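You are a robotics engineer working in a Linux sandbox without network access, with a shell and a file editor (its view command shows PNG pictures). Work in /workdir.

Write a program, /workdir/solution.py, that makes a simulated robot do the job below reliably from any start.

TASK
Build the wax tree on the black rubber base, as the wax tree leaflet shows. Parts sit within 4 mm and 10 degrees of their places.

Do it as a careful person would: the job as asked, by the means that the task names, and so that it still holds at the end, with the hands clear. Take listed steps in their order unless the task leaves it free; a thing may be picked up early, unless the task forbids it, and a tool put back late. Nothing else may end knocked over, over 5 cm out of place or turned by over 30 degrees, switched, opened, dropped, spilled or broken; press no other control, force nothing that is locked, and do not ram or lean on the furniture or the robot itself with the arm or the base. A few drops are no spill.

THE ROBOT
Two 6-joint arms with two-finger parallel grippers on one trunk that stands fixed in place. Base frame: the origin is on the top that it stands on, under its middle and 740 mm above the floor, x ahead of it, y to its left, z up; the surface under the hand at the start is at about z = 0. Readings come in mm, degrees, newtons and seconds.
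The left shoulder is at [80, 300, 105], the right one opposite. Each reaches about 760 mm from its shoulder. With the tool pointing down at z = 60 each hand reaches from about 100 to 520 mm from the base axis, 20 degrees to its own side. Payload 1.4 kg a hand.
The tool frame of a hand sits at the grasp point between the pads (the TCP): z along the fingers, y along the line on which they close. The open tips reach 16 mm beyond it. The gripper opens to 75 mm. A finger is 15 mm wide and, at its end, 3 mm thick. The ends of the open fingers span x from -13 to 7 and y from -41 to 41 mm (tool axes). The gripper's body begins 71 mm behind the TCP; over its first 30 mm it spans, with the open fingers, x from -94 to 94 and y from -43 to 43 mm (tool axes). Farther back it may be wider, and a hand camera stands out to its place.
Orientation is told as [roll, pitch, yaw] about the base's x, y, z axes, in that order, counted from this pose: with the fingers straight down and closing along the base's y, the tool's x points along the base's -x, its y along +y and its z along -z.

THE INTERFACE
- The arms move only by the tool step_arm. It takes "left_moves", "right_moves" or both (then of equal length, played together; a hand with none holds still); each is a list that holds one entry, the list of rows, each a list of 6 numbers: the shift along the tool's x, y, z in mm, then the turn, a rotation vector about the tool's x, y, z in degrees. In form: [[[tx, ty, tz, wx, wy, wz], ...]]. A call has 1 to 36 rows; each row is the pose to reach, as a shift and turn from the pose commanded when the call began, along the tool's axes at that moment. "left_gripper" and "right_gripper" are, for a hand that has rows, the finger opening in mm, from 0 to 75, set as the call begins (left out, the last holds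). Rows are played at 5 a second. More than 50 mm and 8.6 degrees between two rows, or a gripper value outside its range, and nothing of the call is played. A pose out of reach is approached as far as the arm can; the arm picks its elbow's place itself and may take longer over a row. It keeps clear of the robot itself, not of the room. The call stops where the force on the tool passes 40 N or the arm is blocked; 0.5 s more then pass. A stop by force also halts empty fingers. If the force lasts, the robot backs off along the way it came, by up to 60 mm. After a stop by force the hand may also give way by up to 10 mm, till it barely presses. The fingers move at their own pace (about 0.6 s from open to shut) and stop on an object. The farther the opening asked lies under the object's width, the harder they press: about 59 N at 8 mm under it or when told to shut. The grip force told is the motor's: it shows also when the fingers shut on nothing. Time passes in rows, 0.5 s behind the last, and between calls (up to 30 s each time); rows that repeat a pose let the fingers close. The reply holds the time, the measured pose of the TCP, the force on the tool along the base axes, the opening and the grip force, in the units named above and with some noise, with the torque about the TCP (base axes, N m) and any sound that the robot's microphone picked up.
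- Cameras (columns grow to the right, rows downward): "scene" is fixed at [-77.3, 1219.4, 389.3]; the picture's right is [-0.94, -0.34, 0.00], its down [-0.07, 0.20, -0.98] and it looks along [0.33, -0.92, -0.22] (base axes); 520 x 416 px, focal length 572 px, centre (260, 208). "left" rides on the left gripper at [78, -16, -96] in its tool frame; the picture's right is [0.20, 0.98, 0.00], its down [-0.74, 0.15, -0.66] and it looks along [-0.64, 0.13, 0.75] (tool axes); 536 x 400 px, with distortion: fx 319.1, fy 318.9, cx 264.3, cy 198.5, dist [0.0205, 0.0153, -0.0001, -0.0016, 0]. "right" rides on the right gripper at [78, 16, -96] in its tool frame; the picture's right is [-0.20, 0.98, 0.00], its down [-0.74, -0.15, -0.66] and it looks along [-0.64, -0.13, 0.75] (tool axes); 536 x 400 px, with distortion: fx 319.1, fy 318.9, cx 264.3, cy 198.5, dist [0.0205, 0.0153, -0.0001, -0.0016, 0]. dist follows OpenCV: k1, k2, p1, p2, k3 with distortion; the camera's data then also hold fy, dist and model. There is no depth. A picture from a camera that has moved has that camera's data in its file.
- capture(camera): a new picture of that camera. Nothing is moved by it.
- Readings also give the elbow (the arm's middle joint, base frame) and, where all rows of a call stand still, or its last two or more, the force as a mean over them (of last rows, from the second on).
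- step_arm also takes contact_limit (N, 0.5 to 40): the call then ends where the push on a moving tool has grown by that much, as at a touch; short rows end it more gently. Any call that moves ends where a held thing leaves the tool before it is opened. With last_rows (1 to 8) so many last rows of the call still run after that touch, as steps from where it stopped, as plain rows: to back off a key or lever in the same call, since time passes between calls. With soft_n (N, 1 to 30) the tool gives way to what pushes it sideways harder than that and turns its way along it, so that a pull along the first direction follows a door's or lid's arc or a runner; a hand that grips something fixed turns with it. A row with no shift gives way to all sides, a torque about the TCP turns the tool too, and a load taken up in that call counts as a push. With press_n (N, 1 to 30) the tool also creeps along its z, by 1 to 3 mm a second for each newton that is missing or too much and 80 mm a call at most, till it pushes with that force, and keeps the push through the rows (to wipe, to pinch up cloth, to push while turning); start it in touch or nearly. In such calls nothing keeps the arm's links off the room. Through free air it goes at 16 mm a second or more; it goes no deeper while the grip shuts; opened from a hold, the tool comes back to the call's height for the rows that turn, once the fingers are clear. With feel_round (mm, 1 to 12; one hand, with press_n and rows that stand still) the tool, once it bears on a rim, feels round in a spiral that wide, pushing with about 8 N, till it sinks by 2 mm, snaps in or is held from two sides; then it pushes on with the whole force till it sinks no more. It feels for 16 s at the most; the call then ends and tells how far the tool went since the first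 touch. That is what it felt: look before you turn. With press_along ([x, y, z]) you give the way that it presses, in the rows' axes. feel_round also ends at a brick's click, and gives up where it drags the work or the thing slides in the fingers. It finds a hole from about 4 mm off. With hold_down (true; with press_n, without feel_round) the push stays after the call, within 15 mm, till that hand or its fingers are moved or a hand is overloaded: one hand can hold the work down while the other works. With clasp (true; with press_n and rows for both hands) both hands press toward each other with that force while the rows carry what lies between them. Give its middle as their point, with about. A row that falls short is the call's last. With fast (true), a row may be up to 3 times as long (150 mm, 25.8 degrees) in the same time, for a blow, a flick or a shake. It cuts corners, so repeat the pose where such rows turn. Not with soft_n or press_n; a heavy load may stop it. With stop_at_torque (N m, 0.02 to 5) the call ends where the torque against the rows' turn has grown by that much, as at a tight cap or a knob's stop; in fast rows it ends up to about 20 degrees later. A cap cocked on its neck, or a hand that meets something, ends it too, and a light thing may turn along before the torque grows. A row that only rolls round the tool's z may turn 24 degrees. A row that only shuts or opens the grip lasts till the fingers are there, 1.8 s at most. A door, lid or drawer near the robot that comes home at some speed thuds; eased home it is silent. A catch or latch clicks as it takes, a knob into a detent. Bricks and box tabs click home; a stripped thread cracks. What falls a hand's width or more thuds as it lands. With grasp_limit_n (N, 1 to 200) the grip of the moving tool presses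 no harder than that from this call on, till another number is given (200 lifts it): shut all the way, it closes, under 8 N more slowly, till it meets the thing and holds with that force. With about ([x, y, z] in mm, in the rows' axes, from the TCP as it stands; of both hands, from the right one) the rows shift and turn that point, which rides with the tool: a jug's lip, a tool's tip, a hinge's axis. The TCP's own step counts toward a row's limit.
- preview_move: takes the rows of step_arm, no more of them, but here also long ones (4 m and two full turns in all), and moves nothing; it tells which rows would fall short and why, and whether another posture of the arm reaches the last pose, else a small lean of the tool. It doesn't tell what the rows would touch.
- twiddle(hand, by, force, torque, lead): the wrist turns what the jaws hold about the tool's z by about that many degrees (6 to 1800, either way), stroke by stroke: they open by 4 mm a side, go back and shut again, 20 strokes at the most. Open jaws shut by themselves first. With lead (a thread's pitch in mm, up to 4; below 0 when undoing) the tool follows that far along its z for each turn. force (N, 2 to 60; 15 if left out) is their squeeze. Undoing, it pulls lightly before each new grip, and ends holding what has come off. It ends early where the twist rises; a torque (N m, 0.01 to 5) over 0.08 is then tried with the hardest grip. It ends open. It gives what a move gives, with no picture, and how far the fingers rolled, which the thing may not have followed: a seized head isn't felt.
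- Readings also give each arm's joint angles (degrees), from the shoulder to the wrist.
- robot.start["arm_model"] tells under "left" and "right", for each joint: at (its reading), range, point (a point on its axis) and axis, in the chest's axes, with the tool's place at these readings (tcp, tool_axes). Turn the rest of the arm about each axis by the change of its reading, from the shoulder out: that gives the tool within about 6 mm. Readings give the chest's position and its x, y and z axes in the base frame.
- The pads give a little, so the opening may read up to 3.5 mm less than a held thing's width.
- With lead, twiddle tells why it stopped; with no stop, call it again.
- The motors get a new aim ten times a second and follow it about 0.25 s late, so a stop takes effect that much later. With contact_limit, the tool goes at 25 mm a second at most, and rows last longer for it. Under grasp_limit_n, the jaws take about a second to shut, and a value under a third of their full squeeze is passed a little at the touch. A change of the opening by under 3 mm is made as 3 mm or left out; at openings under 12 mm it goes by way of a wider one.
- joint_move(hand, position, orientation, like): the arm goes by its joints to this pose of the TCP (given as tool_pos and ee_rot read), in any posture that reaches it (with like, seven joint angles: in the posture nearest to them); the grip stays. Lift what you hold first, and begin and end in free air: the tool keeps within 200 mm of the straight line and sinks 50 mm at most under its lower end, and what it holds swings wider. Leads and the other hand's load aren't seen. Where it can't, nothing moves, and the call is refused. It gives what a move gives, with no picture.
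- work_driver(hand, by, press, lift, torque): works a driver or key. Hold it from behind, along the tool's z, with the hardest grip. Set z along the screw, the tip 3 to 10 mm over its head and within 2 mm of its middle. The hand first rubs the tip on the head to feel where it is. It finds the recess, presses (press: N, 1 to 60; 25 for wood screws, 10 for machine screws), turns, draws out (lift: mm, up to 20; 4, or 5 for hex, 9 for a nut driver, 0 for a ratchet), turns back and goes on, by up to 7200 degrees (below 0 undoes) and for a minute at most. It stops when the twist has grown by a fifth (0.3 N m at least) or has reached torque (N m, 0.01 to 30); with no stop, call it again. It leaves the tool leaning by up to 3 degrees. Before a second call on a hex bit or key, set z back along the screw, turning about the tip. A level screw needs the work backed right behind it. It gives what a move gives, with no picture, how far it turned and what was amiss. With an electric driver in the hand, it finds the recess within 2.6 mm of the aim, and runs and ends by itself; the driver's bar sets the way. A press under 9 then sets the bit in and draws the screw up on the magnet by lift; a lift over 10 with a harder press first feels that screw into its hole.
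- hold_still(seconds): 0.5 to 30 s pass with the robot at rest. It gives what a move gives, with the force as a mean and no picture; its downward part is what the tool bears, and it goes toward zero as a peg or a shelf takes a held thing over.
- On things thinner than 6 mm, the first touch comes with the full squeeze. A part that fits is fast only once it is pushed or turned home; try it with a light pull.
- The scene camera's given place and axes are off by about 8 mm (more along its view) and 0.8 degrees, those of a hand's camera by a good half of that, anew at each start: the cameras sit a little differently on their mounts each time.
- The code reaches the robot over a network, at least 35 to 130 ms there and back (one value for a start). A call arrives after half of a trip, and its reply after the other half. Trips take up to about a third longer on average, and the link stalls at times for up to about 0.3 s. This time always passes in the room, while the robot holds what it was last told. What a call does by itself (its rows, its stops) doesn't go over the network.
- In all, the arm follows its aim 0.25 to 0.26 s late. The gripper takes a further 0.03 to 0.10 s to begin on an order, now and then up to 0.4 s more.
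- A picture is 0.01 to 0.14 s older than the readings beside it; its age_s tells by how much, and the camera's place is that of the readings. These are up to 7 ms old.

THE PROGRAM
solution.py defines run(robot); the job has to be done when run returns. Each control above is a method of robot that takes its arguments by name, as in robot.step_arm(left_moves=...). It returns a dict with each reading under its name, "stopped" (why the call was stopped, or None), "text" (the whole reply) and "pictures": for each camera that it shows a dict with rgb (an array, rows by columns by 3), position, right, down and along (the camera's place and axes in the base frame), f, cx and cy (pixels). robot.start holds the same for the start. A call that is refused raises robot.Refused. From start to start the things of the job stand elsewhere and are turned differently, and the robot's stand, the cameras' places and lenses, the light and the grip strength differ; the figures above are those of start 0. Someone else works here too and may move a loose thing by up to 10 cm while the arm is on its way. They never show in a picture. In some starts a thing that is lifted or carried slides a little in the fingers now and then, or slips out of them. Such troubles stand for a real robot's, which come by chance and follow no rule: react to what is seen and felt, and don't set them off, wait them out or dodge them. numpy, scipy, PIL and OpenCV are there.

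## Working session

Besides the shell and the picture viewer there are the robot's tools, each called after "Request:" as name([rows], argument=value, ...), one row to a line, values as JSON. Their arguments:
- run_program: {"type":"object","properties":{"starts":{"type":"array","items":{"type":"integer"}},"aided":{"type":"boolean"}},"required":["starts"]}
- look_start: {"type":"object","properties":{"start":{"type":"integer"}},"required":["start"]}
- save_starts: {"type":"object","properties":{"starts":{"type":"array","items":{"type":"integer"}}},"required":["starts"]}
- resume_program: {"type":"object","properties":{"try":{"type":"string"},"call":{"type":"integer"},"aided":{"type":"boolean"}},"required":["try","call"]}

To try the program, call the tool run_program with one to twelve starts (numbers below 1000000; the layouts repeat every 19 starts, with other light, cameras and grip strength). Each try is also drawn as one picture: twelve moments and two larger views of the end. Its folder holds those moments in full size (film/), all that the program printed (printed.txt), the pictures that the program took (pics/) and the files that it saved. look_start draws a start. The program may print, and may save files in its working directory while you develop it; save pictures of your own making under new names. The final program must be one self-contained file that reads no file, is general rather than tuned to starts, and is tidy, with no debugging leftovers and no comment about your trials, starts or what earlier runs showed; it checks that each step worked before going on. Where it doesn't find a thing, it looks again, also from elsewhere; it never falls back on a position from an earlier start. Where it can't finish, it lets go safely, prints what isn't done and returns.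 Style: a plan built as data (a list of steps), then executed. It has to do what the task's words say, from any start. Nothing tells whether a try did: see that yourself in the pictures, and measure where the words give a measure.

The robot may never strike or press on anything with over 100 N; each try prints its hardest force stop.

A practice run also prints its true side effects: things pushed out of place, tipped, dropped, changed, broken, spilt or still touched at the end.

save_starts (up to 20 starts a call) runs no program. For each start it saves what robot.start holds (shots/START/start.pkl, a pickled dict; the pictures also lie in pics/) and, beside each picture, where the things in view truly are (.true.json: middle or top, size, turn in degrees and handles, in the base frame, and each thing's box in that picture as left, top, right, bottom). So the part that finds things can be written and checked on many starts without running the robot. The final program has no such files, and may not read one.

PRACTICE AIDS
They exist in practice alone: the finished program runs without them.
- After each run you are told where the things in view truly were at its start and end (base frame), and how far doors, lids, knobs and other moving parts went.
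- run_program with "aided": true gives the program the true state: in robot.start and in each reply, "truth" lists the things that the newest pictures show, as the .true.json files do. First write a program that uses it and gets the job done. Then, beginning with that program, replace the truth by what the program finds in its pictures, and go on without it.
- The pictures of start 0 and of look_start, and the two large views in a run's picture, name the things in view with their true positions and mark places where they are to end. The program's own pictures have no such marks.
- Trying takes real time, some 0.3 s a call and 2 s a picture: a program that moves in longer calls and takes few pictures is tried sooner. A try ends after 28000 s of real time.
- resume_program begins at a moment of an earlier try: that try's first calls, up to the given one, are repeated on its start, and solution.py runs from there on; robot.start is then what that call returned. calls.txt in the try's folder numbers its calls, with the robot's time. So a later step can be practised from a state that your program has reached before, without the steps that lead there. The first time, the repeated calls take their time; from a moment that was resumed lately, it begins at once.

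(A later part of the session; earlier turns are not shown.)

```bash
cd /workdir && cat src/d_belief.py src/e_picture.py
```

```text
# ---------------------------------------------------------------- what is believed

class Belief:
    """An extended Kalman filter; each frame owns some rows of its covariance."""

    def __init__(self):
        self.frames = []
        self.spread = np.zeros((0, 0))

    def add(self, frame, spread):
        frame.rows = len(self.spread) + np.arange(len(spread))
        self.frames.append(frame)
        self.spread = block_diag(self.spread, spread)

    def remove(self, frame):
        self.frames.remove(frame)
        self.spread = np.delete(np.delete(self.spread, frame.rows, 0), frame.rows, 1)
        for other in self.frames:
            if other.rows[0] > frame.rows[0]:
                other.rows = other.rows - len(frame.rows)

    def measure(self, sensitivity, surprise, noise):
        shared = sensitivity @ self.spread
        gain = np.linalg.solve(shared @ sensitivity.T + noise, shared).T
        self.spread -= gain @ shared
        self.spread = (self.spread + self.spread.T) / 2
        step = gain @ surprise
        for frame in self.frames:
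            frame.correct(step[frame.rows])


class Frame:
    """An uncertain pose that rides on another frame, or on the table if it has no parent."""

    def __init__(self, belief, parent, pose, spread):
        self.belief, self.parent, self.pose = belief, parent, pose
        self.effect = np.eye(6)
        belief.add(self, spread)

    def correct(self, step):
        self.pose = self.pose @ motion(step)

    def place(self):
        return self.parent.place() @ self.pose if self.parent else self.pose

    def sensitivity(self):
        """How this frame moves, in its own axes, with each unknown of the filter."""
        if self.parent:
            rates = adjoint(inv(self.pose)) @ self.parent.sensitivity()
        else:
            rates = np.zeros((6, len(self.belief.spread)))
        rates[:, self.rows] += self.effect
        return rates

    def seen_from(self, other):
        """This frame's pose in another one, and that pose's sensitivity."""
        if other is None:
            return self.place(), self.sensitivity()
        pose = inv(other.place()) @ self.place()
        return pose, self.sensitivity() - adjoint(inv(pose)) @ other.sensitivity()

    def loosen(self, spread):
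        self.belief.spread[np.ix_(self.rows, self.rows)] += spread

    def attach(self, parent):
        self.pose, rates = self.seen_from(parent)
        self.parent = parent
        spread = self.belief.spread
        spread[self.rows] = rates @ spread
        spread[:, self.rows] = spread @ rates.T


class Tool(Frame):
    """The tool's true pose. A joint is off by a fixed angle, by its give and its play under load, and by chance."""

    CHANCE = np.array([0.12, 0.07, 0.07, 0.09, 0.09, 0.1])

    def __init__(self, belief, foot):
        sigmas = np.r_[2, 1, 1, 2.5, 2.5, 4, [0.02] * 3, [0.05] * 3, [0.1] * 6, self.CHANCE]
        super().__init__(belief, foot, np.eye(4), variance(sigmas))
        self.errors = np.outer([0, -0.05, -0.08, 0], np.ones(6))
        self.joints, self.causes = np.zeros(6), np.ones((4, 6))

    def offset(self):
        return (self.errors * self.causes).sum(0)

    def correct(self, step):
        self.errors += step.reshape(4, 6)
        self.pose = forward(self.joints + self.offset())[0]

    def doubt(self):
        self.loosen(variance(np.r_[[0.03] * 6, [0] * 12, self.CHANCE]))

    def follow(self, joints, aim):
        """Takes the joints' readings after a move."""
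        load = weight_torque(joints) / STIFFNESS + aim - joints
        self.joints, self.causes[1], self.causes[2] = joints, load, np.tanh(load / 0.3)
        self.errors[3] = 0
        chance, spread = self.rows[18:], self.belief.spread
        spread[chance] = 0
        spread[:, chance] = 0
        self.loosen(variance(np.r_[[0.015] * 6, [0] * 12, self.CHANCE]))
        self.pose = forward(joints + self.offset())[0]
        self.effect = np.tile(jacobian(joints + self.offset()), 4) * self.causes.ravel()


class Thing(Frame):
    """A part of the kit. It lies loose, rides on a tool, or sits on another thing."""

    def __init__(self, belief, name, pose, spread):
        super().__init__(belief, None, pose, spread)
        self.name = name
        self.eyes = []  # places, well apart, from which it was seen
        self.misses = 0  # pictures in a row that should have shown it and did not
        self.sought = 0  # how often a camera was pointed at it to make sure of it

    @property
    def kind(self):
        return KINDS[self.name]

    def middle(self):
        return carry(self.place(), self.kind.shape.middle)

    def balls(self):
        return np.c_[carry(self.place(), self.kind.balls[:, :3]), self.kind.balls[:, 3]]
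# ---------------------------------------------------------------- pictures

HUES = {'red': (0, 12, 0.48), 'pink': (333, 14, 0.3), 'yellow': (50, 10, 0.5), 'green': (125, 30, 0.33),
        'blue': (220, 18, 0.42)}  # middle, half width, least saturation

Solid = namedtuple('Solid', 'colour shape pose')
Fit = namedtuple('Fit', 'pose information pull share count')


class Lens:
    def __init__(self, data):
        self.focal = np.array([data['f'], data.get('fy', data['f'])])
        self.centre = np.array([data['cx'], data['cy']]) - 0.4
        self.distortion = np.array(data.get('dist', np.zeros(5)), float)
        self.size = np.array(data['rgb'].shape[1::-1])

    def pixels(self, points):
        x, y = np.moveaxis(points[..., :2] / np.maximum(points[..., 2:], 1), -1, 0)
        k1, k2, p1, p2, k3 = self.distortion
        r = np.minimum(x * x + y * y, 1.5)
        swell = 1 + r * (k1 + r * (k2 + r * k3)) + np.clip(2 * p1 * y + 2 * p2 * x, -0.02, 0.02)
        return np.stack([x * swell + p2 * r, y * swell + p1 * r], -1) * self.focal + self.centre

    def ray(self, pixel):
        ray = Z.copy()
        for _ in range(4):
            ray[:2] += (pixel - self.pixels(ray)) / self.focal
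        return ray

    def shows(self, pixels, margin):
        return ((pixels > margin) & (pixels < self.size - 1 - margin)).all(-1)

    def paint(self, solids):
        canvas = np.zeros(self.size[::-1], np.uint8)
        for _, shape, pose in solids:
            points = carry(pose, shape.points)
            corners = (8 * self.pixels(points)).astype(np.int32)
            for piece in shape.pieces:
                if points[piece, 2].min() > 15:
                    cv2.fillConvexPoly(canvas, cv2.convexHull(corners[piece]), 1, shift=3)
        return canvas


def grown(mask, pixels):
    return cv2.dilate(mask, cv2.getStructuringElement(cv2.MORPH_ELLIPSE, (2 * pixels + 1,) * 2))


def sample(image, pixels):
    return cv2.remap(image, pixels.astype(np.float32), None, cv2.INTER_LINEAR, borderMode=cv2.BORDER_REPLICATE)


class Picture(Lens):
    """A picture in which solids, posed in the camera's frame, are fitted by their outlines."""

    def __init__(self, data):
        super().__init__(data)
        self.rgb = data['rgb'].astype(np.float32)
        hue, saturation, value = cv2.split(cv2.cvtColor(cv2.GaussianBlur(self.rgb, (0, 0), 0.7), cv2.COLOR_RGB2HSV))
        chroma = saturation * value
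        masks = {colour: (np.abs(wrap(hue - middle)) < width) & (saturation > least) & (chroma > 16)
                 for colour, (middle, width, least) in HUES.items()}
        masks['black'] = (value < 0.42 * np.percentile(value, 70)) & (chroma < 16)
        self.masks = {colour: mask.astype(np.float32) for colour, mask in masks.items()}
        self.likeness = {**self.masks, 'black': -4 * np.log(value + 10)}

    def contour(self, solid, others):
        """The points of a solid's outline, in its own frame, that stand out clearly, and their normals."""
        colour, shape, pose = solid
        points, normals = shape.outline(inv(pose)[:3, 3], (2 + shape.radius / 50) / self.focal[0])
        seen = carry(pose, points)
        keep = np.flatnonzero((seen[:, 2] > 25) & self.shows(self.pixels(seen), 5))
        for other in [solid] + others:
            sight, outward = unit(seen[keep]), normals[keep] @ pose[:3, :3].T / self.focal[0]
            rays = unit(np.vstack([sight + pixels * outward for pixels in (0.3, 2.5, -2)]))
            eye = inv(other.pose)
            reach = other.shape.hit(eye[:3, 3], rays @ eye[:3, :3].T).reshape(3, -1)
            hidden = (reach < norm(seen[keep], axis=1)).any(0) & (other is not solid)
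            blends = np.isfinite(reach[:2]).any(0) & (other.colour == colour)
            keep = keep[~hidden & ~blends]
        return points[keep], normals[keep]

    def project(self, pose, points, normals):
        """Pixels and normals of outline points, and how far each moves along its normal as the solid moves."""
        seen = carry(pose, points)
        pixels = self.pixels(seen)
        outward = unit(self.pixels(seen + 0.1 * normals @ pose[:3, :3].T) - pixels)
        scaled = outward * self.focal
        slope = np.c_[scaled, -(scaled * seen[:, :2]).sum(1) / seen[:, 2]] / seen[:, 2:] @ pose[:3, :3]
        return pixels, outward, np.c_[slope, np.cross(points, slope) * RAD]

    def edges(self, colour, pixels, outward, reach):
        """How far along each normal the colour ends, and whether it does so within reach."""
        def profile(image, start, steps):
            return sample(image, pixels[:, None] + outward[:, None] * (start[:, None] + steps)[..., None])

        steps = np.arange(-reach - 1.5, reach + 2)
        middles, start = steps[:-1] + 0.5, np.zeros(len(pixels))
        if colour == 'black':
            rise = np.diff(np.sqrt(profile(self.rgb, start, steps).mean(2)), axis=1)
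        else:
            inside = profile(self.masks[colour], start, steps) > 0.5
            rise = (inside[:, :-1] & ~inside[:, 1:]) * (reach + 3 - np.abs(middles))
        offset, found = middles[rise.argmax(1)], rise.max(1) > 0.6
        steps = np.arange(-2.5, 2.6, 0.5)
        for _ in range(2):
            colours = profile(self.rgb, offset, steps)
            if colour != 'black':
                colours -= 0.8 * colours.mean(2, keepdims=True)
            contrast = colours[:, 0] - colours[:, -1]
            fall = np.maximum(((colours[:, :-2] - colours[:, 2:]) * unit(contrast)[:, None]).sum(2), 0) ** 3 + 1e-6
            offset = offset + fall @ steps[1:-1] / fall.sum(1)
        return offset + (0.45 if colour == 'black' else 0.2), found & (norm(contrast, axis=1) > 12)

    def search(self, solid, points, normals, spread):
        """The pose, among those that the covariance allows, at which the outline best encloses the colour."""
        pixels, outward, rates = self.project(solid.pose, points, normals)
        drift = np.stack([self.pixels(carry(solid.pose @ motion(step), points)) - pixels for step in np.eye(6)])
        few = slice(None, None, 1 + len(points) // 90)
        root = np.linalg.cholesky(spread)
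        doubt = norm(rates @ root, axis=1).mean()
        draws = np.random.default_rng(0).normal(size=(1500, 6))
        draws[0] = 0
        best = np.zeros(6)
        for scale, count in (1.3, 1500), (0.5, 600), (0.2, 300), (0.1, 200):
            blur = np.clip(doubt * scale / 6, 0.8, 5)
            mask = cv2.GaussianBlur(self.likeness[solid.colour], (0, 0), blur)
            tried = best + scale * draws[:count]
            moved = pixels[few] + np.tensordot(tried @ root.T, drift[:, few], 1)
            step = (1 + blur) * outward[few]
            score = np.clip(sample(mask, moved - step) - sample(mask, moved + step), -0.5, 1).mean(1)
            best = tried[np.argmax(score - 0.004 * (tried ** 2).sum(1))]
        return solid.pose @ motion(root @ best)

    def fit(self, solid, spread, others, search=False):
        """Fits a solid whose pose is known up to a covariance. Gives None if too little of it is in view."""
        spread = spread + 1e-6 * np.eye(6)
        prior, pose = inv(spread), solid.pose
        points, normals = self.contour(solid, others)
        if search and len(points) >= 14:
            pose = self.search(solid, points, normals, spread)
        traced = solid.pose
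        for reach in (5, 4, 3, 2, 2) if search else (4, 3, 2):
            if np.abs(six_of(inv(traced) @ pose)).max() > 2:
                traced = pose
                points, normals = self.contour(solid._replace(pose=pose), others)
            if len(points) < 14:
                return None
            pixels, outward, rates = self.project(pose, points, normals)
            offset, found = self.edges(solid.colour, pixels, outward, reach)
            weight = found / (1 + (offset / (0.12 * reach ** 2)) ** 2) / 0.5 ** 2
            rates, gone = np.c_[rates, np.ones(len(rates))], six_of(inv(solid.pose) @ pose)
            table = (rates.T * weight) @ np.c_[rates, offset + rates[:, :6] @ gone]
            table = table[:6] - np.outer(table[:6, 6], table[6]) / (table[6, 6] + 0.15 ** -2)  # edges share a bias
            information, pull = table[:, :6], table[:, 7]
            step = np.linalg.solve(information + prior, pull)
            pose = solid.pose @ motion(step)
        share = np.mean(found & (np.abs(offset - rates[:, :6] @ (step - gone)) < 1))
        return Fit(pose, information, pull, share, len(points))

    def match(self, solid, evidence, box):
        """Slides a solid's silhouette over a box of the picture. Gives the best score, up to 1, and that shift."""
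        silhouette = self.paint([solid])
        x, y, width, height = cv2.boundingRect(silhouette)
        left, top, box_width, box_height, area = box
        if not 0.35 * area < cv2.countNonZero(silhouette) < 2.5 * area:
            return 0, np.zeros(2)
        inside = np.pad(silhouette[y:y + height, x:x + width], 4)
        rim = grown(inside, 4) - grown(inside, 1)
        kernel = (inside / inside.sum() - rim / rim.sum()).astype(np.float32)
        size = np.maximum([box_width, box_height], [width, height]) + np.abs([box_width - width, box_height - height]) + 16
        corner = np.array([left + box_width // 2, top + box_height // 2]) - size // 2
        window = cv2.warpAffine(evidence, np.c_[np.eye(2), -corner], tuple(size.tolist()))
        _, score, _, at = cv2.minMaxLoc(cv2.matchTemplate(window, kernel, cv2.TM_CCORR))
        return score, corner + at + 4 - (x, y)
```

```bash
cd /workdir && cat src/f_arm.py src/g_world.py
```

```text
# ---------------------------------------------------------------- moving an arm

class Arm:
    KICK = np.array([0.9, 1.7, 1.5, 1.3, 1.15, 1.1])  # a jerk of one row has to be this large to stir a joint
    YIELD = np.array([0.45, 0.65, 0.65, 0.35, 0.33, 0.33])  # and the joint follows this share of the rest

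    def __init__(self, robot, side, belief):
        self.robot, self.side, self.stand = robot, side, shift(FEET[side])
        data = robot.start['pictures'][side]
        eye = shift(data['position'])
        eye[:3, :3] = Rotation.from_matrix(np.c_[data['right'], data['down'], data['along']]).as_matrix()
        self.foot = Frame(belief, None, self.stand, variance([2, 2, 3, 0.7, 0.9, 0.01]))
        self.tool = Tool(belief, self.foot)
        self.camera = Frame(belief, self.tool, inv(self.told(robot.start)) @ eye, variance([3, 3, 5, 0.4, 0.4, 0.4]))
        self.lens = Lens(data)
        self.kicks = np.array([self.KICK, self.KICK])
        self.held, self.finger_fits = None, 0
        self.aim = inverse(inv(self.stand) @ self.told(robot.start))
        self.read(robot.start)

    def told(self, reply):
        pose = shift(reply[f'{self.side}_tool_pos'])
        pose[:3, :3] = Rotation.from_euler('xyz', reply[f'{self.side}_ee_rot'], degrees=True).as_matrix()
        return pose @ FINGERS_DOWN

    def read(self, reply):
        """Takes the joints from their own readings and from the tool's, which together are finer than either."""
        self.angles, self.opening = list(reply[f'{self.side}_joint angles']), reply[f'{self.side}_opening']
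        self.force = np.array(reply[f'{self.side}_contact_force'])
        mirror = 1 if self.side == 'right' else -1
        rough = (np.delete(self.angles, 2) - [0, 0, 0, 0, 90, 0]) * [mirror, 1, 1, 1, -mirror, mirror]
        weights = np.repeat([0.3, 0.75], 3)
        miss = six_of(inv(self.stand @ forward(rough)[0]) @ self.told(reply)) * weights
        rates = jacobian(rough) * weights[:, None]
        self.joints = rough + np.linalg.solve(rates.T @ rates + np.eye(6), rates.T @ miss)
        self.tool.follow(self.joints, self.aim)

    def solve(self, poses):
        """The readings at which the tool truly has these poses."""
        return inverse(inv(self.foot.place()) @ poses) - self.tool.offset()

    def poses(self, joints):
        return self.foot.place() @ forward(joints + self.tool.offset())[0]

    def rates(self, point):
        """How a point of the tool moves and turns, along the table's axes, for a degree of each joint."""
        frame = self.tool.place() @ shift(point)
        return adjoint(shift(-frame[:3, 3]) @ self.tool.place()) @ jacobian(self.joints + self.tool.offset())

    def solids(self):
        tool = self.tool.place()
        fingers = [Solid('black', shape, tool @ shift(side * self.opening / 2 * Y)) for side, shape in FINGERS.items()]
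        return fingers + [Solid('black', PALM, tool)]

    def settle(self):
        """Sets the aim to where the arm is, so that rows count from a known pose."""
        pose = self.stand @ forward(self.joints)[0]
        angles = Rotation.from_matrix((pose @ FINGERS_DOWN)[:3, :3]).as_euler('xyz', degrees=True)
        self.aim = self.joints
        try:
            self.read(self.robot.joint_move(hand=self.side, position=pose[:3, 3].tolist(), orientation=angles.tolist(),
                                            like=self.angles))
        except self.robot.Refused:
            print(f'The {self.side} arm goes on from where it is read.')

    def play(self, rows, opening=None, **options):
        """Plays rows of joint angles, with more rows between those that lie too far apart."""
        rows = np.vstack([self.aim, *rows])
        poses = forward(rows)[0]
        steps = six_of(inv(poses[:-1]) @ poses[1:])
        parts = 1 + np.maximum(norm(steps[:, :3], axis=1) / 47, norm(steps[:, 3:], axis=1) / 8.2).astype(int)
        rows = np.vstack([np.linspace(a, b, n + 1)[1:] for a, b, n in zip(rows, rows[1:], parts)])
        if opening is not None:
            options[f'{self.side}_gripper'] = float(opening)
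        for chunk in np.array_split(rows, -(-len(rows) // 36)):
            moves = six_of(inv(forward(self.aim)[0]) @ forward(chunk)[0])
            reply = self.robot.step_arm(**{f'{self.side}_moves': [moves.tolist()]}, **options)
            self.aim = chunk[-1]
            self.read(reply)
            if reply['stopped']:
                self.settle()
                raise Trouble(f"the {self.side} arm was stopped: {reply['stopped']}")

    def grip(self, opening, **options):
        self.play([self.aim] * 2, opening, **options)

    def glide(self, goal, opening=None, pace=1.0):
        """Goes to a posture, with the aim ahead of each joint by its friction."""
        way = goal - self.joints
        poses = forward(np.linspace(self.joints, goal, 9))[0]
        steps = 8 * six_of(inv(poses[:-1]) @ poses[1:])
        count = 2 + int(max(norm(steps[:, :3], axis=1).max() / 26, norm(steps[:, 3:], axis=1).max() / 5) / pace)
        lead = FRICTION * np.sign(way) * (np.abs(way) > 0.25)
        shares = (1 - np.cos(np.linspace(0, np.pi, count + 1)[1:, None])) / 2
        self.play([self.joints + lead + shares * way, goal + lead, goal], opening)
        if np.abs(self.joints - goal).max() > 2.5:
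            self.settle()
            raise Trouble(f'the {self.side} arm fell short')

    def nudge(self, change):
        """Turns joints by a little. Small turns are made as jerks, whose size is learnt from how far the joints follow."""
        start, sign, size = self.joints, np.sign(change), np.abs(change)
        jerked, which = size < 0.8, ((sign > 0).astype(int), np.arange(6))
        steady = change + sign * FRICTION * ~jerked
        first = np.where(jerked, sign * (self.kicks[which] + size / self.YIELD), steady)
        self.play([start + row for row in [first] + [steady] * (0 if jerked.all() else 2) + [change]])
        followed = (self.joints - start) * sign
        lesson = np.clip(0.45 * (size - followed) / self.YIELD, -0.3, 0.3) + 0.06 * (followed < 0.03)
        self.kicks[which] = np.clip(self.kicks[which] + lesson * jerked * (size > 0), 0.55 * self.KICK, 1.6 * self.KICK)

    def mend(self, goal, point, tolerance):
        """Nudges a point of the tool toward where a goal pose has it, by those few joints that promise the most."""
        rates = self.rates(point) / np.array(tolerance)[:, None]
        error = rates @ (self.solve(goal) - self.joints)
        chosen = grid(*[(0, 1)] * 6)[1:]
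        changes = chosen * (np.linalg.pinv(rates * chosen[:, None]) @ error)
        scatter = chosen * np.minimum(0.06 + 0.35 * np.abs(changes), 0.25) * norm(rates, axis=0)
        change = changes[np.argmin(((error - changes @ rates.T) ** 2 + scatter ** 2).sum(1))]
        if leeway(self.joints + change) < 0:
            raise Trouble(f'the {self.side} arm does not reach that far')
        self.nudge(change / max(1, np.abs(change).max() / 4))

    def miss(self, goal, point):
        """The shift of a point of the tool and the turn, along the table's axes, that are left to a goal pose."""
        tool = self.tool.place()
        return np.r_[carry(goal, point) - carry(tool, point), six_of(goal @ inv(tool))[3:]]
# ---------------------------------------------------------------- seeing

class World:
    """The arms and the things that their cameras have found."""

    BOARD_TOP = 14
    JOLT = [5, 5, 0.5, 0.7, 0.7, 7]  # how a thing may have moved if it is not where it was
    SLIDE = [3, 0.3, 3, 3, 9, 3]  # the same for a thing in the fingers, along the tool's axes

    def __init__(self, robot):
        self.robot, self.belief, self.things = robot, Belief(), []
        self.arms = [Arm(robot, side, self.belief) for side in FEET]

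    def other(self, arm):
        return self.arms[arm is self.arms[0]]

    def loose(self, name):
        """The things of a name that lie on their own and were seen there from two places."""
        return [thing for thing in self.things if thing.name == name and not thing.parent and len(thing.eyes) > 1]

    def bears(self, thing):
        return any(other.parent is thing for other in self.things)

    @staticmethod
    def root(thing):
        while isinstance(thing.parent, Thing):
            thing = thing.parent
        return thing

    @staticmethod
    def slide(thing, sigmas):
        """The covariance for a held thing that shifts and turns between the pads, along the tool's axes."""
        effect = adjoint(inv(thing.pose) @ shift(PINCH))
        return effect @ variance(sigmas) @ effect.T

    def forget(self, thing):
        self.things.remove(thing)
        self.belief.remove(thing)
        for arm in self.arms:
            if arm.held is thing:
                arm.held = None

    def solids(self, arm):
        """The solids of the hands, and of each thing that may be in view, in the frame of an arm's camera."""
        back = inv(arm.camera.place())

        def in_view(solid):
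            middle = carry(solid.pose, solid.shape.middle)
            return (np.abs(middle[:2]) < middle[2] * arm.lens.centre / arm.lens.focal + 1.3 * solid.shape.radius).all()

        hands = [solid._replace(pose=back @ solid.pose) for each in self.arms for solid in each.solids()]
        things = {thing: Solid(thing.kind.colour, thing.kind.shape, back @ thing.place()) for thing in self.things}
        return list(filter(in_view, hands)), {thing: solid for thing, solid in things.items() if in_view(solid)}

    def capture(self, arm):
        return Picture(self.robot.capture(camera=arm.side)['pictures'][arm.side])

    def learn(self, rates, fit, floor):
        """The measurement that a fit amounts to, where it is no better than a floor; and how surprising it is."""
        strength, axes = np.linalg.eigh(fit.information)
        axes, strength = axes[:, strength > 1e-3].T, strength[strength > 1e-3]
        sensitivity, surprise = axes @ rates, axes @ fit.pull / strength
        noise = np.diag(1 / strength) + axes @ floor @ axes.T
        oddness = surprise @ np.linalg.solve(sensitivity @ self.belief.spread @ sensitivity.T + noise, surprise)
        return (sensitivity, surprise, noise), oddness

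    def find_fingers(self, picture, arm):
        """Finds how a camera sits on its hand from the outline of the fingers."""
        pieces = [shape.points[piece] + side * arm.opening / 2 * Y for side, shape in FINGERS.items() for piece in shape.pieces]
        pose, rates = arm.tool.seen_from(arm.camera)
        roots = Solid('black', Shape([grid((-90, 5), (-80, 80), (-42, -100))]), pose)
        fit = picture.fit(Solid('black', Shape(pieces), pose), rates @ self.belief.spread @ rates.T, [roots], True)
        if fit and fit.share > 0.72:
            self.belief.measure(*self.learn(rates, fit, variance([0.3] * 3 + [0.25] * 3))[0])
            arm.finger_fits += 1

    def look(self, arm, explore=False):
        """Takes a picture and brings the belief up to date. Gives the things that were seen."""
        picture = self.capture(arm)
        if arm.finger_fits < 3 and arm.opening > 70:
            self.find_fingers(picture, arm)
        eye = arm.camera.place()[:3, 3]
        ranges = {thing: norm(thing.middle() - eye) for thing in self.solids(arm)[1]}
        near = sorted((thing for thing in ranges if ranges[thing] < 450), key=ranges.get)[:None if explore else 14]
        near.sort(key=lambda thing: (len(thing.eyes) < 2, thing.misses > 0, ranges[thing] / thing.kind.shape.radius ** 0.5))
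        seen = {thing: self.track(picture, arm, thing) for thing in near}
        for thing, found in seen.items():
            if found:
                thing.misses = 0
                if all(norm(eye - before) > 40 for before in thing.eyes):
                    thing.eyes.append(eye)
            elif found is not None:
                thing.misses += 1
                if thing.misses >= min(len(thing.eyes), 3) and not thing.parent and not self.bears(thing):
                    self.forget(thing)
        if explore:
            self.discover(picture, arm)
        return [thing for thing in seen if seen[thing]]

    def hiding(self, arm, thing):
        """The solids that may hide some of a thing."""
        hands, things = self.solids(arm)
        solids = hands + [solid for other, solid in things.items() if other is not thing]
        place = thing.place()
        if thing.kind.foot and place[2, 3] < self.BOARD_TOP and lean(place) < 30:
            solids.append(Solid('wood', BOARD, inv(arm.camera.place()) @ shift(place[:3, 3] * [1, 1, 0])))
        return solids

    def track(self, picture, arm, thing, least_share=0.55):
        """Fits a thing in a picture. Gives whether it is there, or None if the picture cannot tell."""
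        kind, root = thing.kind, self.root(thing)
        pose, rates = thing.seen_from(arm.camera)
        solid, others = Solid(kind.colour, kind.shape, pose), self.hiding(arm, thing)
        spread, sight = rates @ self.belief.spread @ rates.T, inv(pose)[:3, 3]
        scale = picture.focal[0] / norm(sight)
        fit = picture.fit(solid, spread, others, search=scale * np.trace(spread[:3, :3]) ** 0.5 > 3)
        if fit is None or fit.count < 0.45 * scale * kind.shape.radius:
            return None
        plain = fit.count > 1.2 * scale * kind.shape.radius and scale > 0.9
        jolt = self.slide(root, self.SLIDE) if root.parent else level_variance(root.pose, self.JOLT)
        if fit.share < 0.75:
            effect = rates[:, root.rows]
            second = picture.fit(solid, 3 * spread + effect @ jolt @ effect.T, others, search=True)
            if second and second.share * second.count > (fit.share + 0.15) * fit.count and second.share > 0.7:
                fit = second
        if fit.share < least_share:
            return False if plain else None
        floor = variance([0.05, 0.05, 0.05, 0.25, 0.25, 0.4 if kind.period else 1000]) + shift_variance(0.002 * sight)
        measurement, oddness = self.learn(rates, fit, floor)
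        if oddness > 30:
            root.loosen(jolt)
            arm.tool.doubt()
            if len(thing.eyes) < 3:
                thing.eyes.clear()
        self.belief.measure(*measurement)
        return True

    def discover(self, picture, arm):
        """Tries to explain each patch of colour that no known thing accounts for."""
        hands, things = self.solids(arm)
        free = 1 - grown(picture.paint(hands + list(things.values())), 2)
        for colour, mask in picture.masks.items():
            mask = cv2.morphologyEx(mask, cv2.MORPH_CLOSE, np.ones((9, 9))) if colour == 'black' else mask
            patches = cv2.morphologyEx(mask.astype(np.uint8) * free, cv2.MORPH_OPEN, np.ones((9, 9) if colour == 'black' else (1, 1)))
            boxes = cv2.connectedComponentsWithStats(patches)[2][1:]
            for box in sorted(boxes[boxes[:, 4] > 70].tolist(), key=lambda box: -box[4])[:8]:
                for score, name, pose in self.guesses(picture, arm, colour, (mask - 0.5) * free, box)[:2]:
                    if score > 0.5 and self.admit(picture, arm, name, pose):
                        break

    @staticmethod
    def rests(kind):
        """The ways in which a kind stands or lies on the table or on a board, each at many headings."""
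        yield [shift(kind.foot * Z) @ turn(yaw * Z) for yaw in range(0, max(kind.period, 1), 12)]
        for tilt, roll in kind.lying:
            pose = turn(tilt * X) @ turn(roll * Z)
            pose[2, 3] = -carry(pose, kind.shape.points)[:, 2].min()
            yield [turn(yaw * Z) @ pose for yaw in range(0, 360, 15)]

    def guesses(self, picture, arm, colour, evidence, box):
        """For each way of resting, the pose that best explains a patch, as (score, name, pose); the best comes first."""
        camera, found = arm.camera.place(), []

        def put(pose, shape, pixel):
            middle, ray = carry(pose, shape.middle), camera[:3, :3] @ picture.ray(pixel)
            reach = np.clip((middle[2] - camera[2, 3]) / min(ray[2], -0.01), 60, 480)
            return shift((camera[:3, 3] + reach * ray - middle) * [1, 1, 0]) @ pose

        def slid(pose, shape):
            solid = Solid(colour, shape, inv(camera) @ pose)
            score, move = picture.match(solid, evidence, box)
            return score, put(pose, shape, picture.pixels(carry(solid.pose, shape.middle)) + move)

        centre = np.array(box[:2]) + np.array(box[2:4]) / 2
        if -430 * unit(camera[:3, :3] @ picture.ray(centre))[2] < camera[2, 3] - 30:
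            return found
        for name, kind in KINDS.items():
            for poses in self.rests(kind) if kind.colour == colour else ():
                score, pose = max((slid(put(pose, kind.shape, centre), kind.shape) for pose in poses), key=lambda pair: pair[0])
                if score > 0.3:
                    score, pose = slid(pose, kind.shape)
                    found.append((score - 0.05 * (lean(pose) > 30), name, pose))
        return sorted(found, key=lambda guess: -guess[0])

    def admit(self, picture, arm, name, pose):
        """Adds a thing if its outline fits near a guessed pose."""
        kind, camera = KINDS[name], arm.camera.place()
        resting = [0.15, 0.3, 0.3] if lean(pose) < 30 else [6, 10, 10]
        thing = Thing(self.belief, name, pose, level_variance(pose, [4, 4, *resting, 10]))
        self.things.append(thing)
        seen, rates = thing.seen_from(arm.camera)
        sight, others = inv(seen)[:3, 3], self.hiding(arm, thing)
        sight = sight / (pose[2, :3] @ sight)
        height = pose[2, :3] @ (rates @ self.belief.spread @ rates.T)[:3, :3] @ pose[2, :3]
        spread = level_variance(pose, [2, 2, 0.1, resting[1] + 1, resting[2] + 1, 10]) + height * shift_variance(sight)
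        fit = picture.fit(Solid(kind.colour, kind.shape, seen), spread, others, search=True)
        scale = picture.focal[0] / norm(pose[:3, 3] - camera[:3, 3])
        if fit is None or fit.share < 0.75 or fit.count < 1.1 * scale * kind.shape.radius:
            self.forget(thing)
            return False
        thing.loosen(level_variance(pose, [60, 60, 0, 0, 0, 20]))
        self.belief.measure(*self.learn(rates, fit, variance([0.3, 0.3, 0.3, 1, 1, 2 if kind.period else 1000])
                                        + shift_variance(2 * sight))[0])
        thing.eyes.append(camera[:3, 3])
        return True
```

```bash
cd /workdir && cat src/h_pilot.py src/i_skills.py
```

```text
# ---------------------------------------------------------------- getting about

def posture(reach, height, yaw, tilt):
    return inverse(shift(reach * X) @ grasp_pose(height, yaw, tilt))


def view_postures():
    ahead = np.array([posture(*choice) for choice in grid(range(130, 560, 60), range(70, 330, 50), (-50, -25, 0, 25, 50),
                                                           range(-20, 71, 15))])
    ahead = ahead[leeway(ahead) > 4]
    swings = np.random.default_rng(0).uniform(0, 20, len(ahead))
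    return np.vstack([ahead + np.outer(swings + first, np.eye(6)[0]) for first in range(-120, 120, 20)])


TUCKED, ALOFT, VIEWS = posture(150, 180, 0, 14), posture(300, 340, 0, 55), view_postures()
MAST = np.array([(-0.25 * z, 0, z, 55) for z in range(20, 500, 60)])
COLUMNS = np.array([(x, y, z, 45) for x, y, _ in FEET.values() for z in (20, 60, 100)])
HAND_BALLS = np.array([(85, 0, -100, 30), (35, 0, -110, 30), (-45, 0, -130, 50), (-85, 0, -166, 45)]
                      + [(x, side * y, z, r) for side in (-1, 1)
                         for x, y, z, r in [(-5, 38, -2, 20), (-20, 35, -45, 40), (-60, 30, -75, 45)]])
TABLE = grid(range(0, 620, 40), range(-480, 740, 40), [20])


class Pilot(World):
    """Moves the arms clear of all things, and points their cameras."""

    CLUTTER = 24  # boards, blocks and bars are no higher
    LEAFLET_FOOT, LEAFLET_LEAN = 450, 35  # the leaflet stands behind the parts, and no nearer than this
    OTHER_JOB = (280, 420)  # tall things may stand this far ahead, and this far to the right of the base

    def arm_balls(self, arm):
        knots = carry(arm.foot.place(), forward(arm.joints)[1])
        links = np.vstack([np.linspace(a, b, 6) for a, b in zip(knots, knots[1:])])
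        return np.r_[np.c_[links, np.full(len(links), 50)], np.c_[carry(arm.tool.place(), HAND_BALLS[:, :3]), HAND_BALLS[:, 3]]]

    def obstacles(self, *skipped):
        sure = [thing for thing in self.things if thing not in skipped and (thing.parent or len(thing.eyes) > 1)]
        return np.vstack([MAST, COLUMNS] + [thing.balls() for thing in sure])

    @staticmethod
    def load_balls(arm):
        if not arm.held:
            return np.zeros((0, 4))
        return np.c_[carry(arm.held.pose, arm.held.kind.balls[:, :3]), arm.held.kind.balls[:, 3]]

    def clearance(self, arm, joints, opening, balls):
        """For each posture, the distance of hand, load and forearm from the nearest of some balls; 60 at the most."""
        local = carry(inv(arm.poses(joints)), balls[:, :3])
        near = (np.abs(local - [-8, 0, -75]) - balls[:, 3:] < [172, 130, 185]).all(-1)
        points, gaps = local[near], np.full(near.shape, np.inf)
        folded = np.c_[points[:, 0], np.abs(points[:, 1]) - opening / 2, points[:, 2]]
        from_fingers = np.maximum(FINGERS[1].distance(folded), norm(np.maximum(folded * [1, -1, 1] - [6.4, 0, 15], 0), axis=1))
        gaps[near] = np.min([from_fingers, HAND.distance(points)]
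                            + [norm(points - ball[:3], axis=1) - ball[3] for ball in self.load_balls(arm)], axis=0)
        _, elbow, pitch, side = np.moveaxis(carry(arm.foot.place(), forward(joints)[1]), 1, 0)
        for knot in side, pitch, (elbow + 2 * pitch) / 3, (2 * elbow + pitch) / 3:
            gaps = np.minimum(gaps, norm(knot[:, None] - balls[:, :3], axis=-1) - 45)
        return np.minimum((gaps - balls[:, 3]).min(1), 60)

    def corners(self, arm, joints, opening):
        fingers = [shape.points + side * opening / 2 * Y for side, shape in FINGERS.items()]
        return carry(arm.poses(joints), np.vstack(fingers + [HAND.points, self.load_balls(arm)[:, :3]]))

    def room(self, corners, reach):
        """How far hands are from where the leaflet and the next job may be, if parts stand as far out as `reach`."""
        x, y, z = np.moveaxis(corners, -1, 0)
        foot = np.maximum(self.LEAFLET_FOOT, np.reshape(reach, (-1, 1)) + 25)
        leaflet = (foot - x) * np.cos(self.LEAFLET_LEAN * RAD) + z * np.sin(self.LEAFLET_LEAN * RAD)
        base = max([thing.pose[1, 3] for thing in self.loose('base')], default=FEET['left'][1])
        other_job = np.maximum(self.OTHER_JOB[0] - x, y - base + self.OTHER_JOB[1])
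        return np.minimum(np.minimum(leaflet, other_job), x + 120).min(-1)

    def route(self, arm, goal, opening, balls):
        """The postures through which the way to a goal is short and clear, and many postures along that way."""
        start = arm.joints

        def drawn(joints, toward, share):
            return joints + share * (toward - joints) * [0, 1, 1, 1, 1, 1]

        routes = [[goal]]
        for toward, share in itertools.product((ALOFT, TUCKED), (0.2, 0.4, 0.7, 1)):
            first, middle, last = (drawn(joints, toward, share) for joints in (start, (start + goal) / 2, goal))
            routes += [[middle, goal], [first, goal], [last, goal], [first, last, goal]]
        ends = np.array([start, goal])
        reach, least = arm.poses(ends)[:, 0, 3].max(), min(self.clearance(arm, ends, opening, balls).min(), 12) - 4
        ways = [np.vstack([np.linspace(a, b, 2 + int(norm((b - a) * [1, 1, 1, 0.7, 0.5, 0.3]) / 2))
                           for a, b in zip([start] + route, route)]) for route in routes]
        best, best_cost = None, np.inf
        for route, way in sorted(zip(routes, ways), key=lambda pair: len(pair[1])):
            if len(way) >= best_cost:
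                break
            clear, corners = self.clearance(arm, way, opening, balls), self.corners(arm, way, opening)
            margins = np.array([clear, corners[..., 2].min(1) - self.CLUTTER, self.room(corners, reach) / 2 + 20])
            cost = len(way) + 5 * len(route) + (np.maximum(28 - margins, 0) ** 2).sum() / 15
            if clear.min() >= least and leeway(way).min() >= min(leeway(ends).min(), 3) - 1 and cost < best_cost:
                best, best_cost = (route, way), cost
        if best is None:
            raise Trouble(f'the {arm.side} arm has no free way')
        return best

    def travel(self, arm, goal, opening=None):
        """Takes an arm to a posture; the other arm makes room first if it is in the way."""
        other, width = self.other(arm), max(arm.opening, opening or 0)
        route, way = self.route(arm, goal, width, self.obstacles(arm.held))
        if self.clearance(arm, np.vstack([way, raised(goal, -50)]), width, self.arm_balls(other)).min() < 35:
            self.tuck(other)
            route, _ = self.route(arm, goal, width, np.r_[self.obstacles(arm.held), self.arm_balls(other)])
        for joints in route:
            arm.glide(joints, opening)

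    def tuck(self, arm):
        balls = np.r_[self.obstacles(arm.held), self.arm_balls(self.other(arm))]
        for joints in self.route(arm, TUCKED, arm.opening, balls)[0]:
            arm.glide(joints)

    @staticmethod
    def sights(arm, views, points, radius):
        """For each posture and point: whether a ball there is in plain view past the open fingers, and the way to it."""
        cameras, lens = arm.poses(views) @ arm.camera.pose, arm.lens
        back = inv(arm.camera.pose)
        hand = [Solid('black', shape, back @ shift(side * 37.5 * Y)) for side, shape in FINGERS.items()]
        free = cv2.distanceTransform(np.pad(1 - lens.paint(hand + [Solid('black', PALM, back)]), 1), cv2.DIST_L2, 3)
        seen = carry(inv(cameras).astype(np.float32), points.astype(np.float32))
        pixels = seen[..., :2] / np.maximum(seen[..., 2:], 1) * lens.focal + lens.centre + 1
        column, row = np.moveaxis(np.clip(pixels, 0, lens.size + 1).astype(int), -1, 0)
        return free[row, column] * seen[..., 2] > radius * lens.focal[0], points - cameras[:, None, :3, 3]

    def best_view(self, arm, views, merits, balls):
        """The posture of the highest merit that is well clear of all things, and that merit."""
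        for batch in np.array_split(np.argsort(-merits)[:1500], 15):
            corners = self.corners(arm, views[batch], 75)
            clear = (self.clearance(arm, views[batch], 75, balls) > 40) & (self.room(corners, 0) > 10)
            for i in batch[clear & (corners[..., 2].min(1) > 85) & (merits[batch] > 0)][:1]:
                return merits[i], views[i]
        return 0, None

    def survey(self, done, near=None, most=45):
        """Looks over the table, first round the known things or near a given point, till `done()` holds."""
        fresh = np.ones(len(TABLE))
        for _ in range(most):
            if done():
                return True
            doubtful = [thing for thing in self.things if len(thing.eyes) < 2 and not thing.parent]
            anchors = [near] if near is not None else [thing.middle() for thing in self.things if thing not in doubtful]
            away = norm(TABLE[:, None] - (anchors or [self.arms[0].tool.place()[:3, 3]]), axis=-1).min(1)
            points = np.vstack([TABLE] + [thing.middle() for thing in doubtful])
            weights = np.r_[fresh / (1 + (away / 130) ** 4), [3 * 0.5 ** thing.sought for thing in doubtful]]

            def coverage(arm, views):
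                plain, ways = self.sights(arm, views, points, 22)
                far = norm(ways, axis=-1)
                return plain * np.clip((420 - far) / 130, 0, 1) * np.clip(-2.5 * ways[..., 2] / far - 0.8, 0, 1)

            options = []
            for arm in self.arms if self.loose('base') else self.arms[:1]:
                stride = norm((VIEWS - arm.joints) * [1, 1, 1, 0.5, 0.5, 0.3], axis=1)
                views, stride = VIEWS[stride > 12][::3], stride[stride > 12][::3]
                merits = coverage(arm, views) @ weights / (1 + (stride / 70) ** 2) * (arm.held is None)
                options.append((*self.best_view(arm, views, merits, self.obstacles()), arm))
            merit, view, arm = max(options, key=lambda option: option[0])
            if not merit:
                break
            self.travel(arm, view, 75)
            self.look(arm, explore=True)
            covered = coverage(arm, arm.joints[None])[0]
            fresh *= 1 - 0.8 * covered[:len(TABLE)]
            for thing, share in zip(doubtful, covered[len(TABLE):]):
                thing.sought += 2 * share
        return done()

    def watch(self, arm, point):
        """Brings the other arm's camera to where it sees a point from the side. Gives that arm, or None."""
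        other = self.other(arm)
        views = np.vstack([other.joints, VIEWS])
        plain, ways = (a[:, 0] for a in self.sights(other, views, point[None], 42))
        far, sight = norm(ways, axis=1), unit(point - arm.camera.place()[:3, 3])
        merits = plain * norm(np.cross(unit(ways), sight), axis=1) ** 2 / np.maximum(far, 220)
        solids = arm.solids() + [Solid('', thing.kind.shape, thing.place()) for thing in self.things if thing is not arm.held]
        for spot in point, point + 12 * Z:
            hidden = np.zeros(plain.sum(), bool)
            for _, shape, pose in solids:
                hidden |= np.isfinite(shape.hit(carry(inv(pose), spot), -unit(ways[plain]) @ pose[:3, :3]))
            merits[plain] *= 1 - 0.5 * hidden
        merits /= 1 + norm(views - other.joints, axis=1) ** 0.5 / 25
        merit, view = self.best_view(other, views, merits, np.r_[self.obstacles(), self.arm_balls(arm)])
        if merit and norm(view - other.joints) > 0:
            balls = np.r_[self.obstacles(), self.arm_balls(arm)]
            for joints in self.route(other, view, 75, balls)[0]:
                other.glide(joints, 75)
        return other if merit else None
# ---------------------------------------------------------------- picking and putting

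Transfer = namedtuple('Transfer', 'cost arm thing grasp width seat')
TILTS = range(-60, 76, 5)


class Seat(namedtuple('Seat', 'parent pose')):
    """Where a part belongs: a pose on another thing, or on the table."""

    def place(self):
        return self.parent.place() @ self.pose if self.parent else self.pose

    def turns(self, kind):
        """The seats in which a part of this kind looks as it does in this one."""
        return [Seat(self.parent, self.pose @ turn(yaw * Z)) for yaw in range(0, 360, kind.period or 20)]


class Fitter(Pilot):
    """Takes parts and sets them into their seats."""

    ROOM_TO_PICK, ROOM_TO_LET_GO = 24, 11  # how much wider than a part the fingers open

    def hold_costs(self, arm, poses, opening, balls):
        """How awkward it is to work in each pose; infinite where it can't be done."""
        joints = arm.solve(poses)
        costs, left = np.full(poses.shape[:-2], np.inf), leeway(joints)
        can = left > 4
        if can.any():
            clear, corners = self.clearance(arm, joints[can], opening, balls), self.corners(arm, joints[can], opening)
            body, places = carry(poses[can], HAND.points)[..., 2].min(1), poses[can][:, :3, 3]
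            cost = (30 / left[can] + np.maximum(9 - clear, 0) ** 2 / 3 + np.maximum(40 - body, 0) ** 2 / 40
                    + np.minimum(self.room(corners, places[:, 0]), 0) ** 2 / 100
                    + 3 * (norm(places - arm.stand[:3, 3], axis=1) / 400) ** 2)
            costs[can] = np.where((clear > 1) & (body > 6) & (corners[..., 2].min(1) > 0.5), cost, np.inf)
        return costs

    def transfers(self, things, seats):
        """For each seat the easiest way to get one of the things into it with one grasp, or None."""
        kind, best = things[0].kind, [None] * len(seats)
        for arm, grip in itertools.product(self.arms, kind.grips):
            choices = grid(grip.headings, TILTS)
            grasps = np.array([grasp_pose(grip.height, yaw, tilt) for yaw, tilt in choices])
            picks = np.array([self.hold_costs(arm, thing.place() @ grasps, grip.width + self.ROOM_TO_PICK, self.obstacles(thing))
                              for thing in things]) + grip.cost + ((choices[:, 1] - 22) / 14) ** 2
            possible = np.isfinite(picks).any(0)
            grasps, picks = grasps[possible], picks[:, possible]
            for i, seat in enumerate(seats if possible.any() else []):
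                turns = seat.turns(kind)
                poses = np.array([turned.place() for turned in turns])[:, None] @ grasps
                costs = self.hold_costs(arm, poses, grip.width + self.ROOM_TO_LET_GO, self.obstacles()) + picks.min(0)
                way, grasp = np.unravel_index(costs.argmin(), costs.shape)
                if costs.min() < (best[i].cost if best[i] else np.inf):
                    best[i] = Transfer(costs.min(), arm, things[picks[:, grasp].argmin()], grasps[grasp], grip.width, turns[way])
        return best

    def servo(self, arm, look, goal, point, tolerance, patience=25):
        """Nudges the tool till `look()` shows a point of it at `goal()`. The tolerance widens as the tries go by."""
        for tries in range(patience):
            look()
            if norm(arm.miss(goal(), point) / tolerance) < 1.2 + tries / patience:
                return
            arm.mend(goal(), point, tolerance)
        raise Trouble(f'the {arm.side} hand does not come to rest at its goal')

    def pick(self, arm, thing, grasp, width):
        def goal():
            return thing.place() @ grasp

        def look():
            self.look(arm)
            if thing.misses or thing not in self.things:
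                raise Trouble(f'the {thing.name} is not where it was')

        self.travel(arm, raised(arm.solve(goal()), 65), width + self.ROOM_TO_PICK)
        for height in 32, 2:
            look()
            arm.glide(raised(arm.solve(goal()), height))
        self.servo(arm, look, goal, PINCH, [0.9, 0.9, 1.3, 2, 2, 3])
        arm.grip(0)
        thing.attach(arm.tool)
        arm.held = thing
        thing.loosen(self.slide(thing, [0.4, 1.2, 0.4, 2, 1.5, 3]))
        look()
        arm.glide(raised(arm.joints, 55), pace=0.4)
        look()
```

```bash
cd /workdir && cat solution.py dev/util.py dev/build.sh dev/ed.py x/sheet.py
```

```text
import sys; sys.path.insert(0,'/workdir/dev')
from util import *
NEED=dict(base=1,button=1,wheel=3,star=1,ring=5,crescent=5,drop=5)
def put(W,arm,seat,width):
    thing=arm.held;d=thing.kind.depth;World.focus=(thing,seat)
    goal=lambda h:seat.place()@shift(h*Z)@inv(thing.pose)
    tip=thing.pose[:3,3];base=W.root(seat.parent)
    W.travel(arm,raised(arm.solve(goal(d)),28,tip));W.look(arm)
    o=W.watch(arm,carry(seat.place(),(d+5)*Z))
    def look():
        W.look(arm)
        if o:W.look(o)
    W.look(o)
    arm.glide(raised(arm.solve(goal(d)),7,tip))
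    W.servo(arm,look,lambda:goal(d+2),tip,[.35,.35,1.2,1.2,1.2,2.5])
    save(W,(arm,seat,width,o))
    for i in range(6):
        h=(inv(seat.place())@thing.place())[2,3]
        c=raised(arm.joints,-min(6,h+3),tip)-arm.joints;c[np.abs(c)<.1]=0
        arm.nudge(c)
        base.loosen(variance([.5,.5,.1,.3,.3,.5]));thing.loosen(W.slide(thing,[.3,.05,.3,.5,1,.5]));look()
        if h<1:break
    for F in(6,12,20):
        q=arm.joints;lead=arm.rates(tip)[2]*-F/1000/RAD/STIFFNESS
        arm.play([q+lead*s for s in(.3,.6,1,1,1)]);print('PUSH',F,lead,arm.joints-q,arm.force)
        base.loosen(variance([.5,.5,.1,.3,.3,.5]));thing.loosen(W.slide(thing,[.3,.05,.3,.5,1,.5]));look()
        arm.play([arm.joints]*2)
    arm.grip(width+11);thing.attach(seat.parent);arm.held=None
    base.loosen(variance([.5,.5,.1,.3,.3,.5]));thing.loosen(variance([.5,.5,1,1,1,2]));look()
    arm.glide(raised(arm.joints,50),pace=.5);look();World.focus=None
def run(robot):
    R=Rec(robot);W=Fitter(R);instrument(R)
    for a in W.arms:
        a.settle();W.look(a,True)
    print(W.survey(lambda:all(len(W.loose(k))>=n for k,n in NEED.items())))
    save(W)
    top=W.loose('base')[0]
    try:
      for name,pose in(('button',shift(8*Z)),('wheel',shift(30*Z)),('ring',None),('ring',None)):
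        seats=[Seat(top,pose)] if pose is not None else [Seat(top,T@shift([0,31,3.4])) for T in SPOKES]
        seats=[s for s in seats if not any(t.parent is top and norm(t.pose[:2,3]-s.pose[:2,3])<10 for t in W.things)]
        t0=time.time();T=W.transfers(W.loose(name),seats);print('COSTS',[t and round(t.cost,1) for t in T],time.time()-t0)
        t=min(T,key=lambda t:t.cost) if len(seats)==5 else max(T,key=lambda t:t.cost)
        print('TRANSFER',t.arm.side,desc(t.thing),t.width,180-lean(t.grasp))
        W.pick(t.arm,t.thing,t.grasp,t.width);print('in hand',six_of(t.grasp@t.thing.pose));save(W,t)
        put(W,t.arm,t.seat,t.width)
        if pose is not None: top=t.thing
    except Trouble as e: print('TROUBLE',e)
    print('\n'*60+' '*3000)
import sys,pickle,time
sys.path.insert(0,'/workdir/x');sys.path.insert(0,'/workdir/dev')
import wax
from wax import *
from sheet import sheet
np.set_printoptions(precision=2,suppress=True,linewidth=200)
def overlay(W,arm,pic,sc=2,gamma=.8):
    im=cv2.resize((255*(pic.rgb/255)**gamma).astype(np.uint8),None,fx=sc,fy=sc,interpolation=cv2.INTER_CUBIC)
    hands,things=W.solids(arm)
    for t,s in list(things.items())+[(None,h) for h in hands]:
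        P,N=pic.contour(s,W.hiding(arm,t) if t else [])
        c=(255,128,0) if t is None else (255,0,255) if t.misses else (0,255,255) if len(t.eyes)>1 else (255,255,255)
        for u in((pic.pixels(carry(s.pose,P))+.5)*sc).astype(int): im[u[1],u[0]]=c;im[u[1],u[0]-1]=c
    return im[::-1,::-1].copy()
def desc(t):
    T=t.place();return f"{t.name}({T[0,3]:.1f},{T[1,3]:.1f},{T[2,3]:.1f} y{heading(T[:3,0]):.0f} l{lean(T):.1f} e{len(t.eyes)} m{t.misses})"
class Rec:
    """robot proxy that counts calls and logs replies"""
    def __init__(s,robot):
        s._r=robot;s.start=robot.start;s.Refused=robot.Refused;s.n=0;s.last=robot.start;s.log=[];s.t0=time.time();s.truth=None
    def __getattr__(s,name):
        if name.startswith('_'): raise AttributeError(name)
        def f(**k):
            s.n+=1;r=getattr(s._r,name)(**k)
            if name!='capture': s.last=r
            else: s.truth=r.get('truth')
            ex={a:b for a,b in r.items() if not a.startswith(('left','right','chest','truth','pictures','text','time_s')) and b}
            if ex: print('   !!',s.n,name,ex)
            return r
        return f
    def __getstate__(s): return {'n':s.n}
def snap(W,arm,tag):
    cv2.imwrite(f'o_{W.robot.n:04d}_{arm.side[0]}_{tag}.jpg',overlay(W,arm,W.lastpic)[...,::-1],[1,92])
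_cap=World.capture
def cap(s,arm):
    World.lastpic=_cap(s,arm);return World.lastpic
World.capture=cap
def save(W,extra=None):
    pickle.dump((W,extra),open(f'ck_{W.robot.n}.pkl','wb'));print('CHECKPOINT',W.robot.n)
def load(path,R):
    W,extra=pickle.load(open(path,'rb'));R.n=W.robot.n;W.robot=R
    for a in W.arms: a.robot=R
    return W,extra
def instrument(R,every=True):
    ol=World.look;oln=World.learn;ot=World.track;notes=[]
    def learn(s,rates,fit,floor):
        o=oln(s,rates,fit,floor);notes.append(f'{fit.share:.2f}/{fit.count}/{o[1]:.0f}');return o
    def track(s,p,arm,t,*a):
        n=len(notes);r=ot(s,p,arm,t,*a)
        if len(notes)>n: notes[-1]=t.name[:2]+('*' if t.parent and not isinstance(t.parent,Thing) else '')+notes[-1]
        elif r is False: notes.append(t.name[:2]+'MISS')
        return r
    def look(s,arm,explore=False):
        notes.clear();before=list(s.things);seen=ol(s,arm,explore)
        o=f"{R.n} t{R.last['time_s']} look {arm.side[0]} "+' '.join(notes)
        new=[desc(t) for t in s.things if t not in before];lost=[desc(t) for t in before if t not in s.things]
        if new:o+=f' NEW {new}'
        if lost:o+=f' LOST {lost}'
        print(o)
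        f=getattr(World,'focus',None)
        if f and f[0] in s.things:
            t,seat=f;M,H=t.seen_from(seat.parent);print('      in seat',six_of(inv(seat.pose)@M),'sd',np.sqrt(np.diag(H@s.belief.spread@H.T))[:3],'base',six_of(s.root(seat.parent).pose) if seat.parent else '')
        if every: snap(s,arm,'')
        return seen
    World.look=look;World.learn=learn;World.track=track
    on=Arm.nudge;og=Arm.glide;om=Arm.miss;ogr=Arm.grip
    def nudge(a,c):
        q=a.joints;on(a,c);print('      nudge',c,'got',a.joints-q,'F',a.force)
    def glide(a,g,*b,**k):
        try: og(a,g,*b,**k)
        finally: print('      glide',a.side,g.round(),'err',a.joints-g,a.tool.place()[:3,3].round(),'F',a.force)
    def miss(a,*b):
        m=om(a,*b);print('      miss',m);return m
    def grip(a,*b,**k):
        ogr(a,*b,**k);print('      grip',b,a.opening,R.last[a.side+'_gripper_force'])
    Arm.nudge=nudge;Arm.glide=glide;Arm.miss=miss;Arm.grip=grip
#!/bin/sh
cd /workdir; python3 - <<'P'
import glob
open('dev/wax.py','w').write('\n\n\n'.join(open(f).read().strip('\n') for f in sorted(glob.glob('src/*.py')))+'\n')
P
def ed(f,*pairs):
    f='/workdir/src/'+[x for x in __import__('os').listdir('/workdir/src') if x.startswith(f)][0]
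    s=open(f).read()
    for a,b in zip(pairs[::2],pairs[1::2]):
        assert s.count(a)==1,(f,s.count(a),a)
        s=s.replace(a,b)
    open(f,'w').write(s)
import sys,pickle,cv2,numpy as np
def sheet(ims,out,cols=3,scale=1.0,labels=None):
    ims=[cv2.resize(i,None,fx=scale,fy=scale,interpolation=cv2.INTER_CUBIC) for i in ims]
    h=max(i.shape[0] for i in ims);w=max(i.shape[1] for i in ims)
    W=np.zeros((h*((len(ims)+cols-1)//cols),w*cols,3),np.uint8)
    for k,i in enumerate(ims):
        i=i.copy()
        cv2.putText(i,str(labels[k] if labels else k),(3,14),0,0.5,(255,255,0),1)
        W[h*(k//cols):h*(k//cols)+i.shape[0],w*(k%cols):w*(k%cols)+i.shape[1]]=i
    cv2.imwrite(out,W[...,::-1])
```

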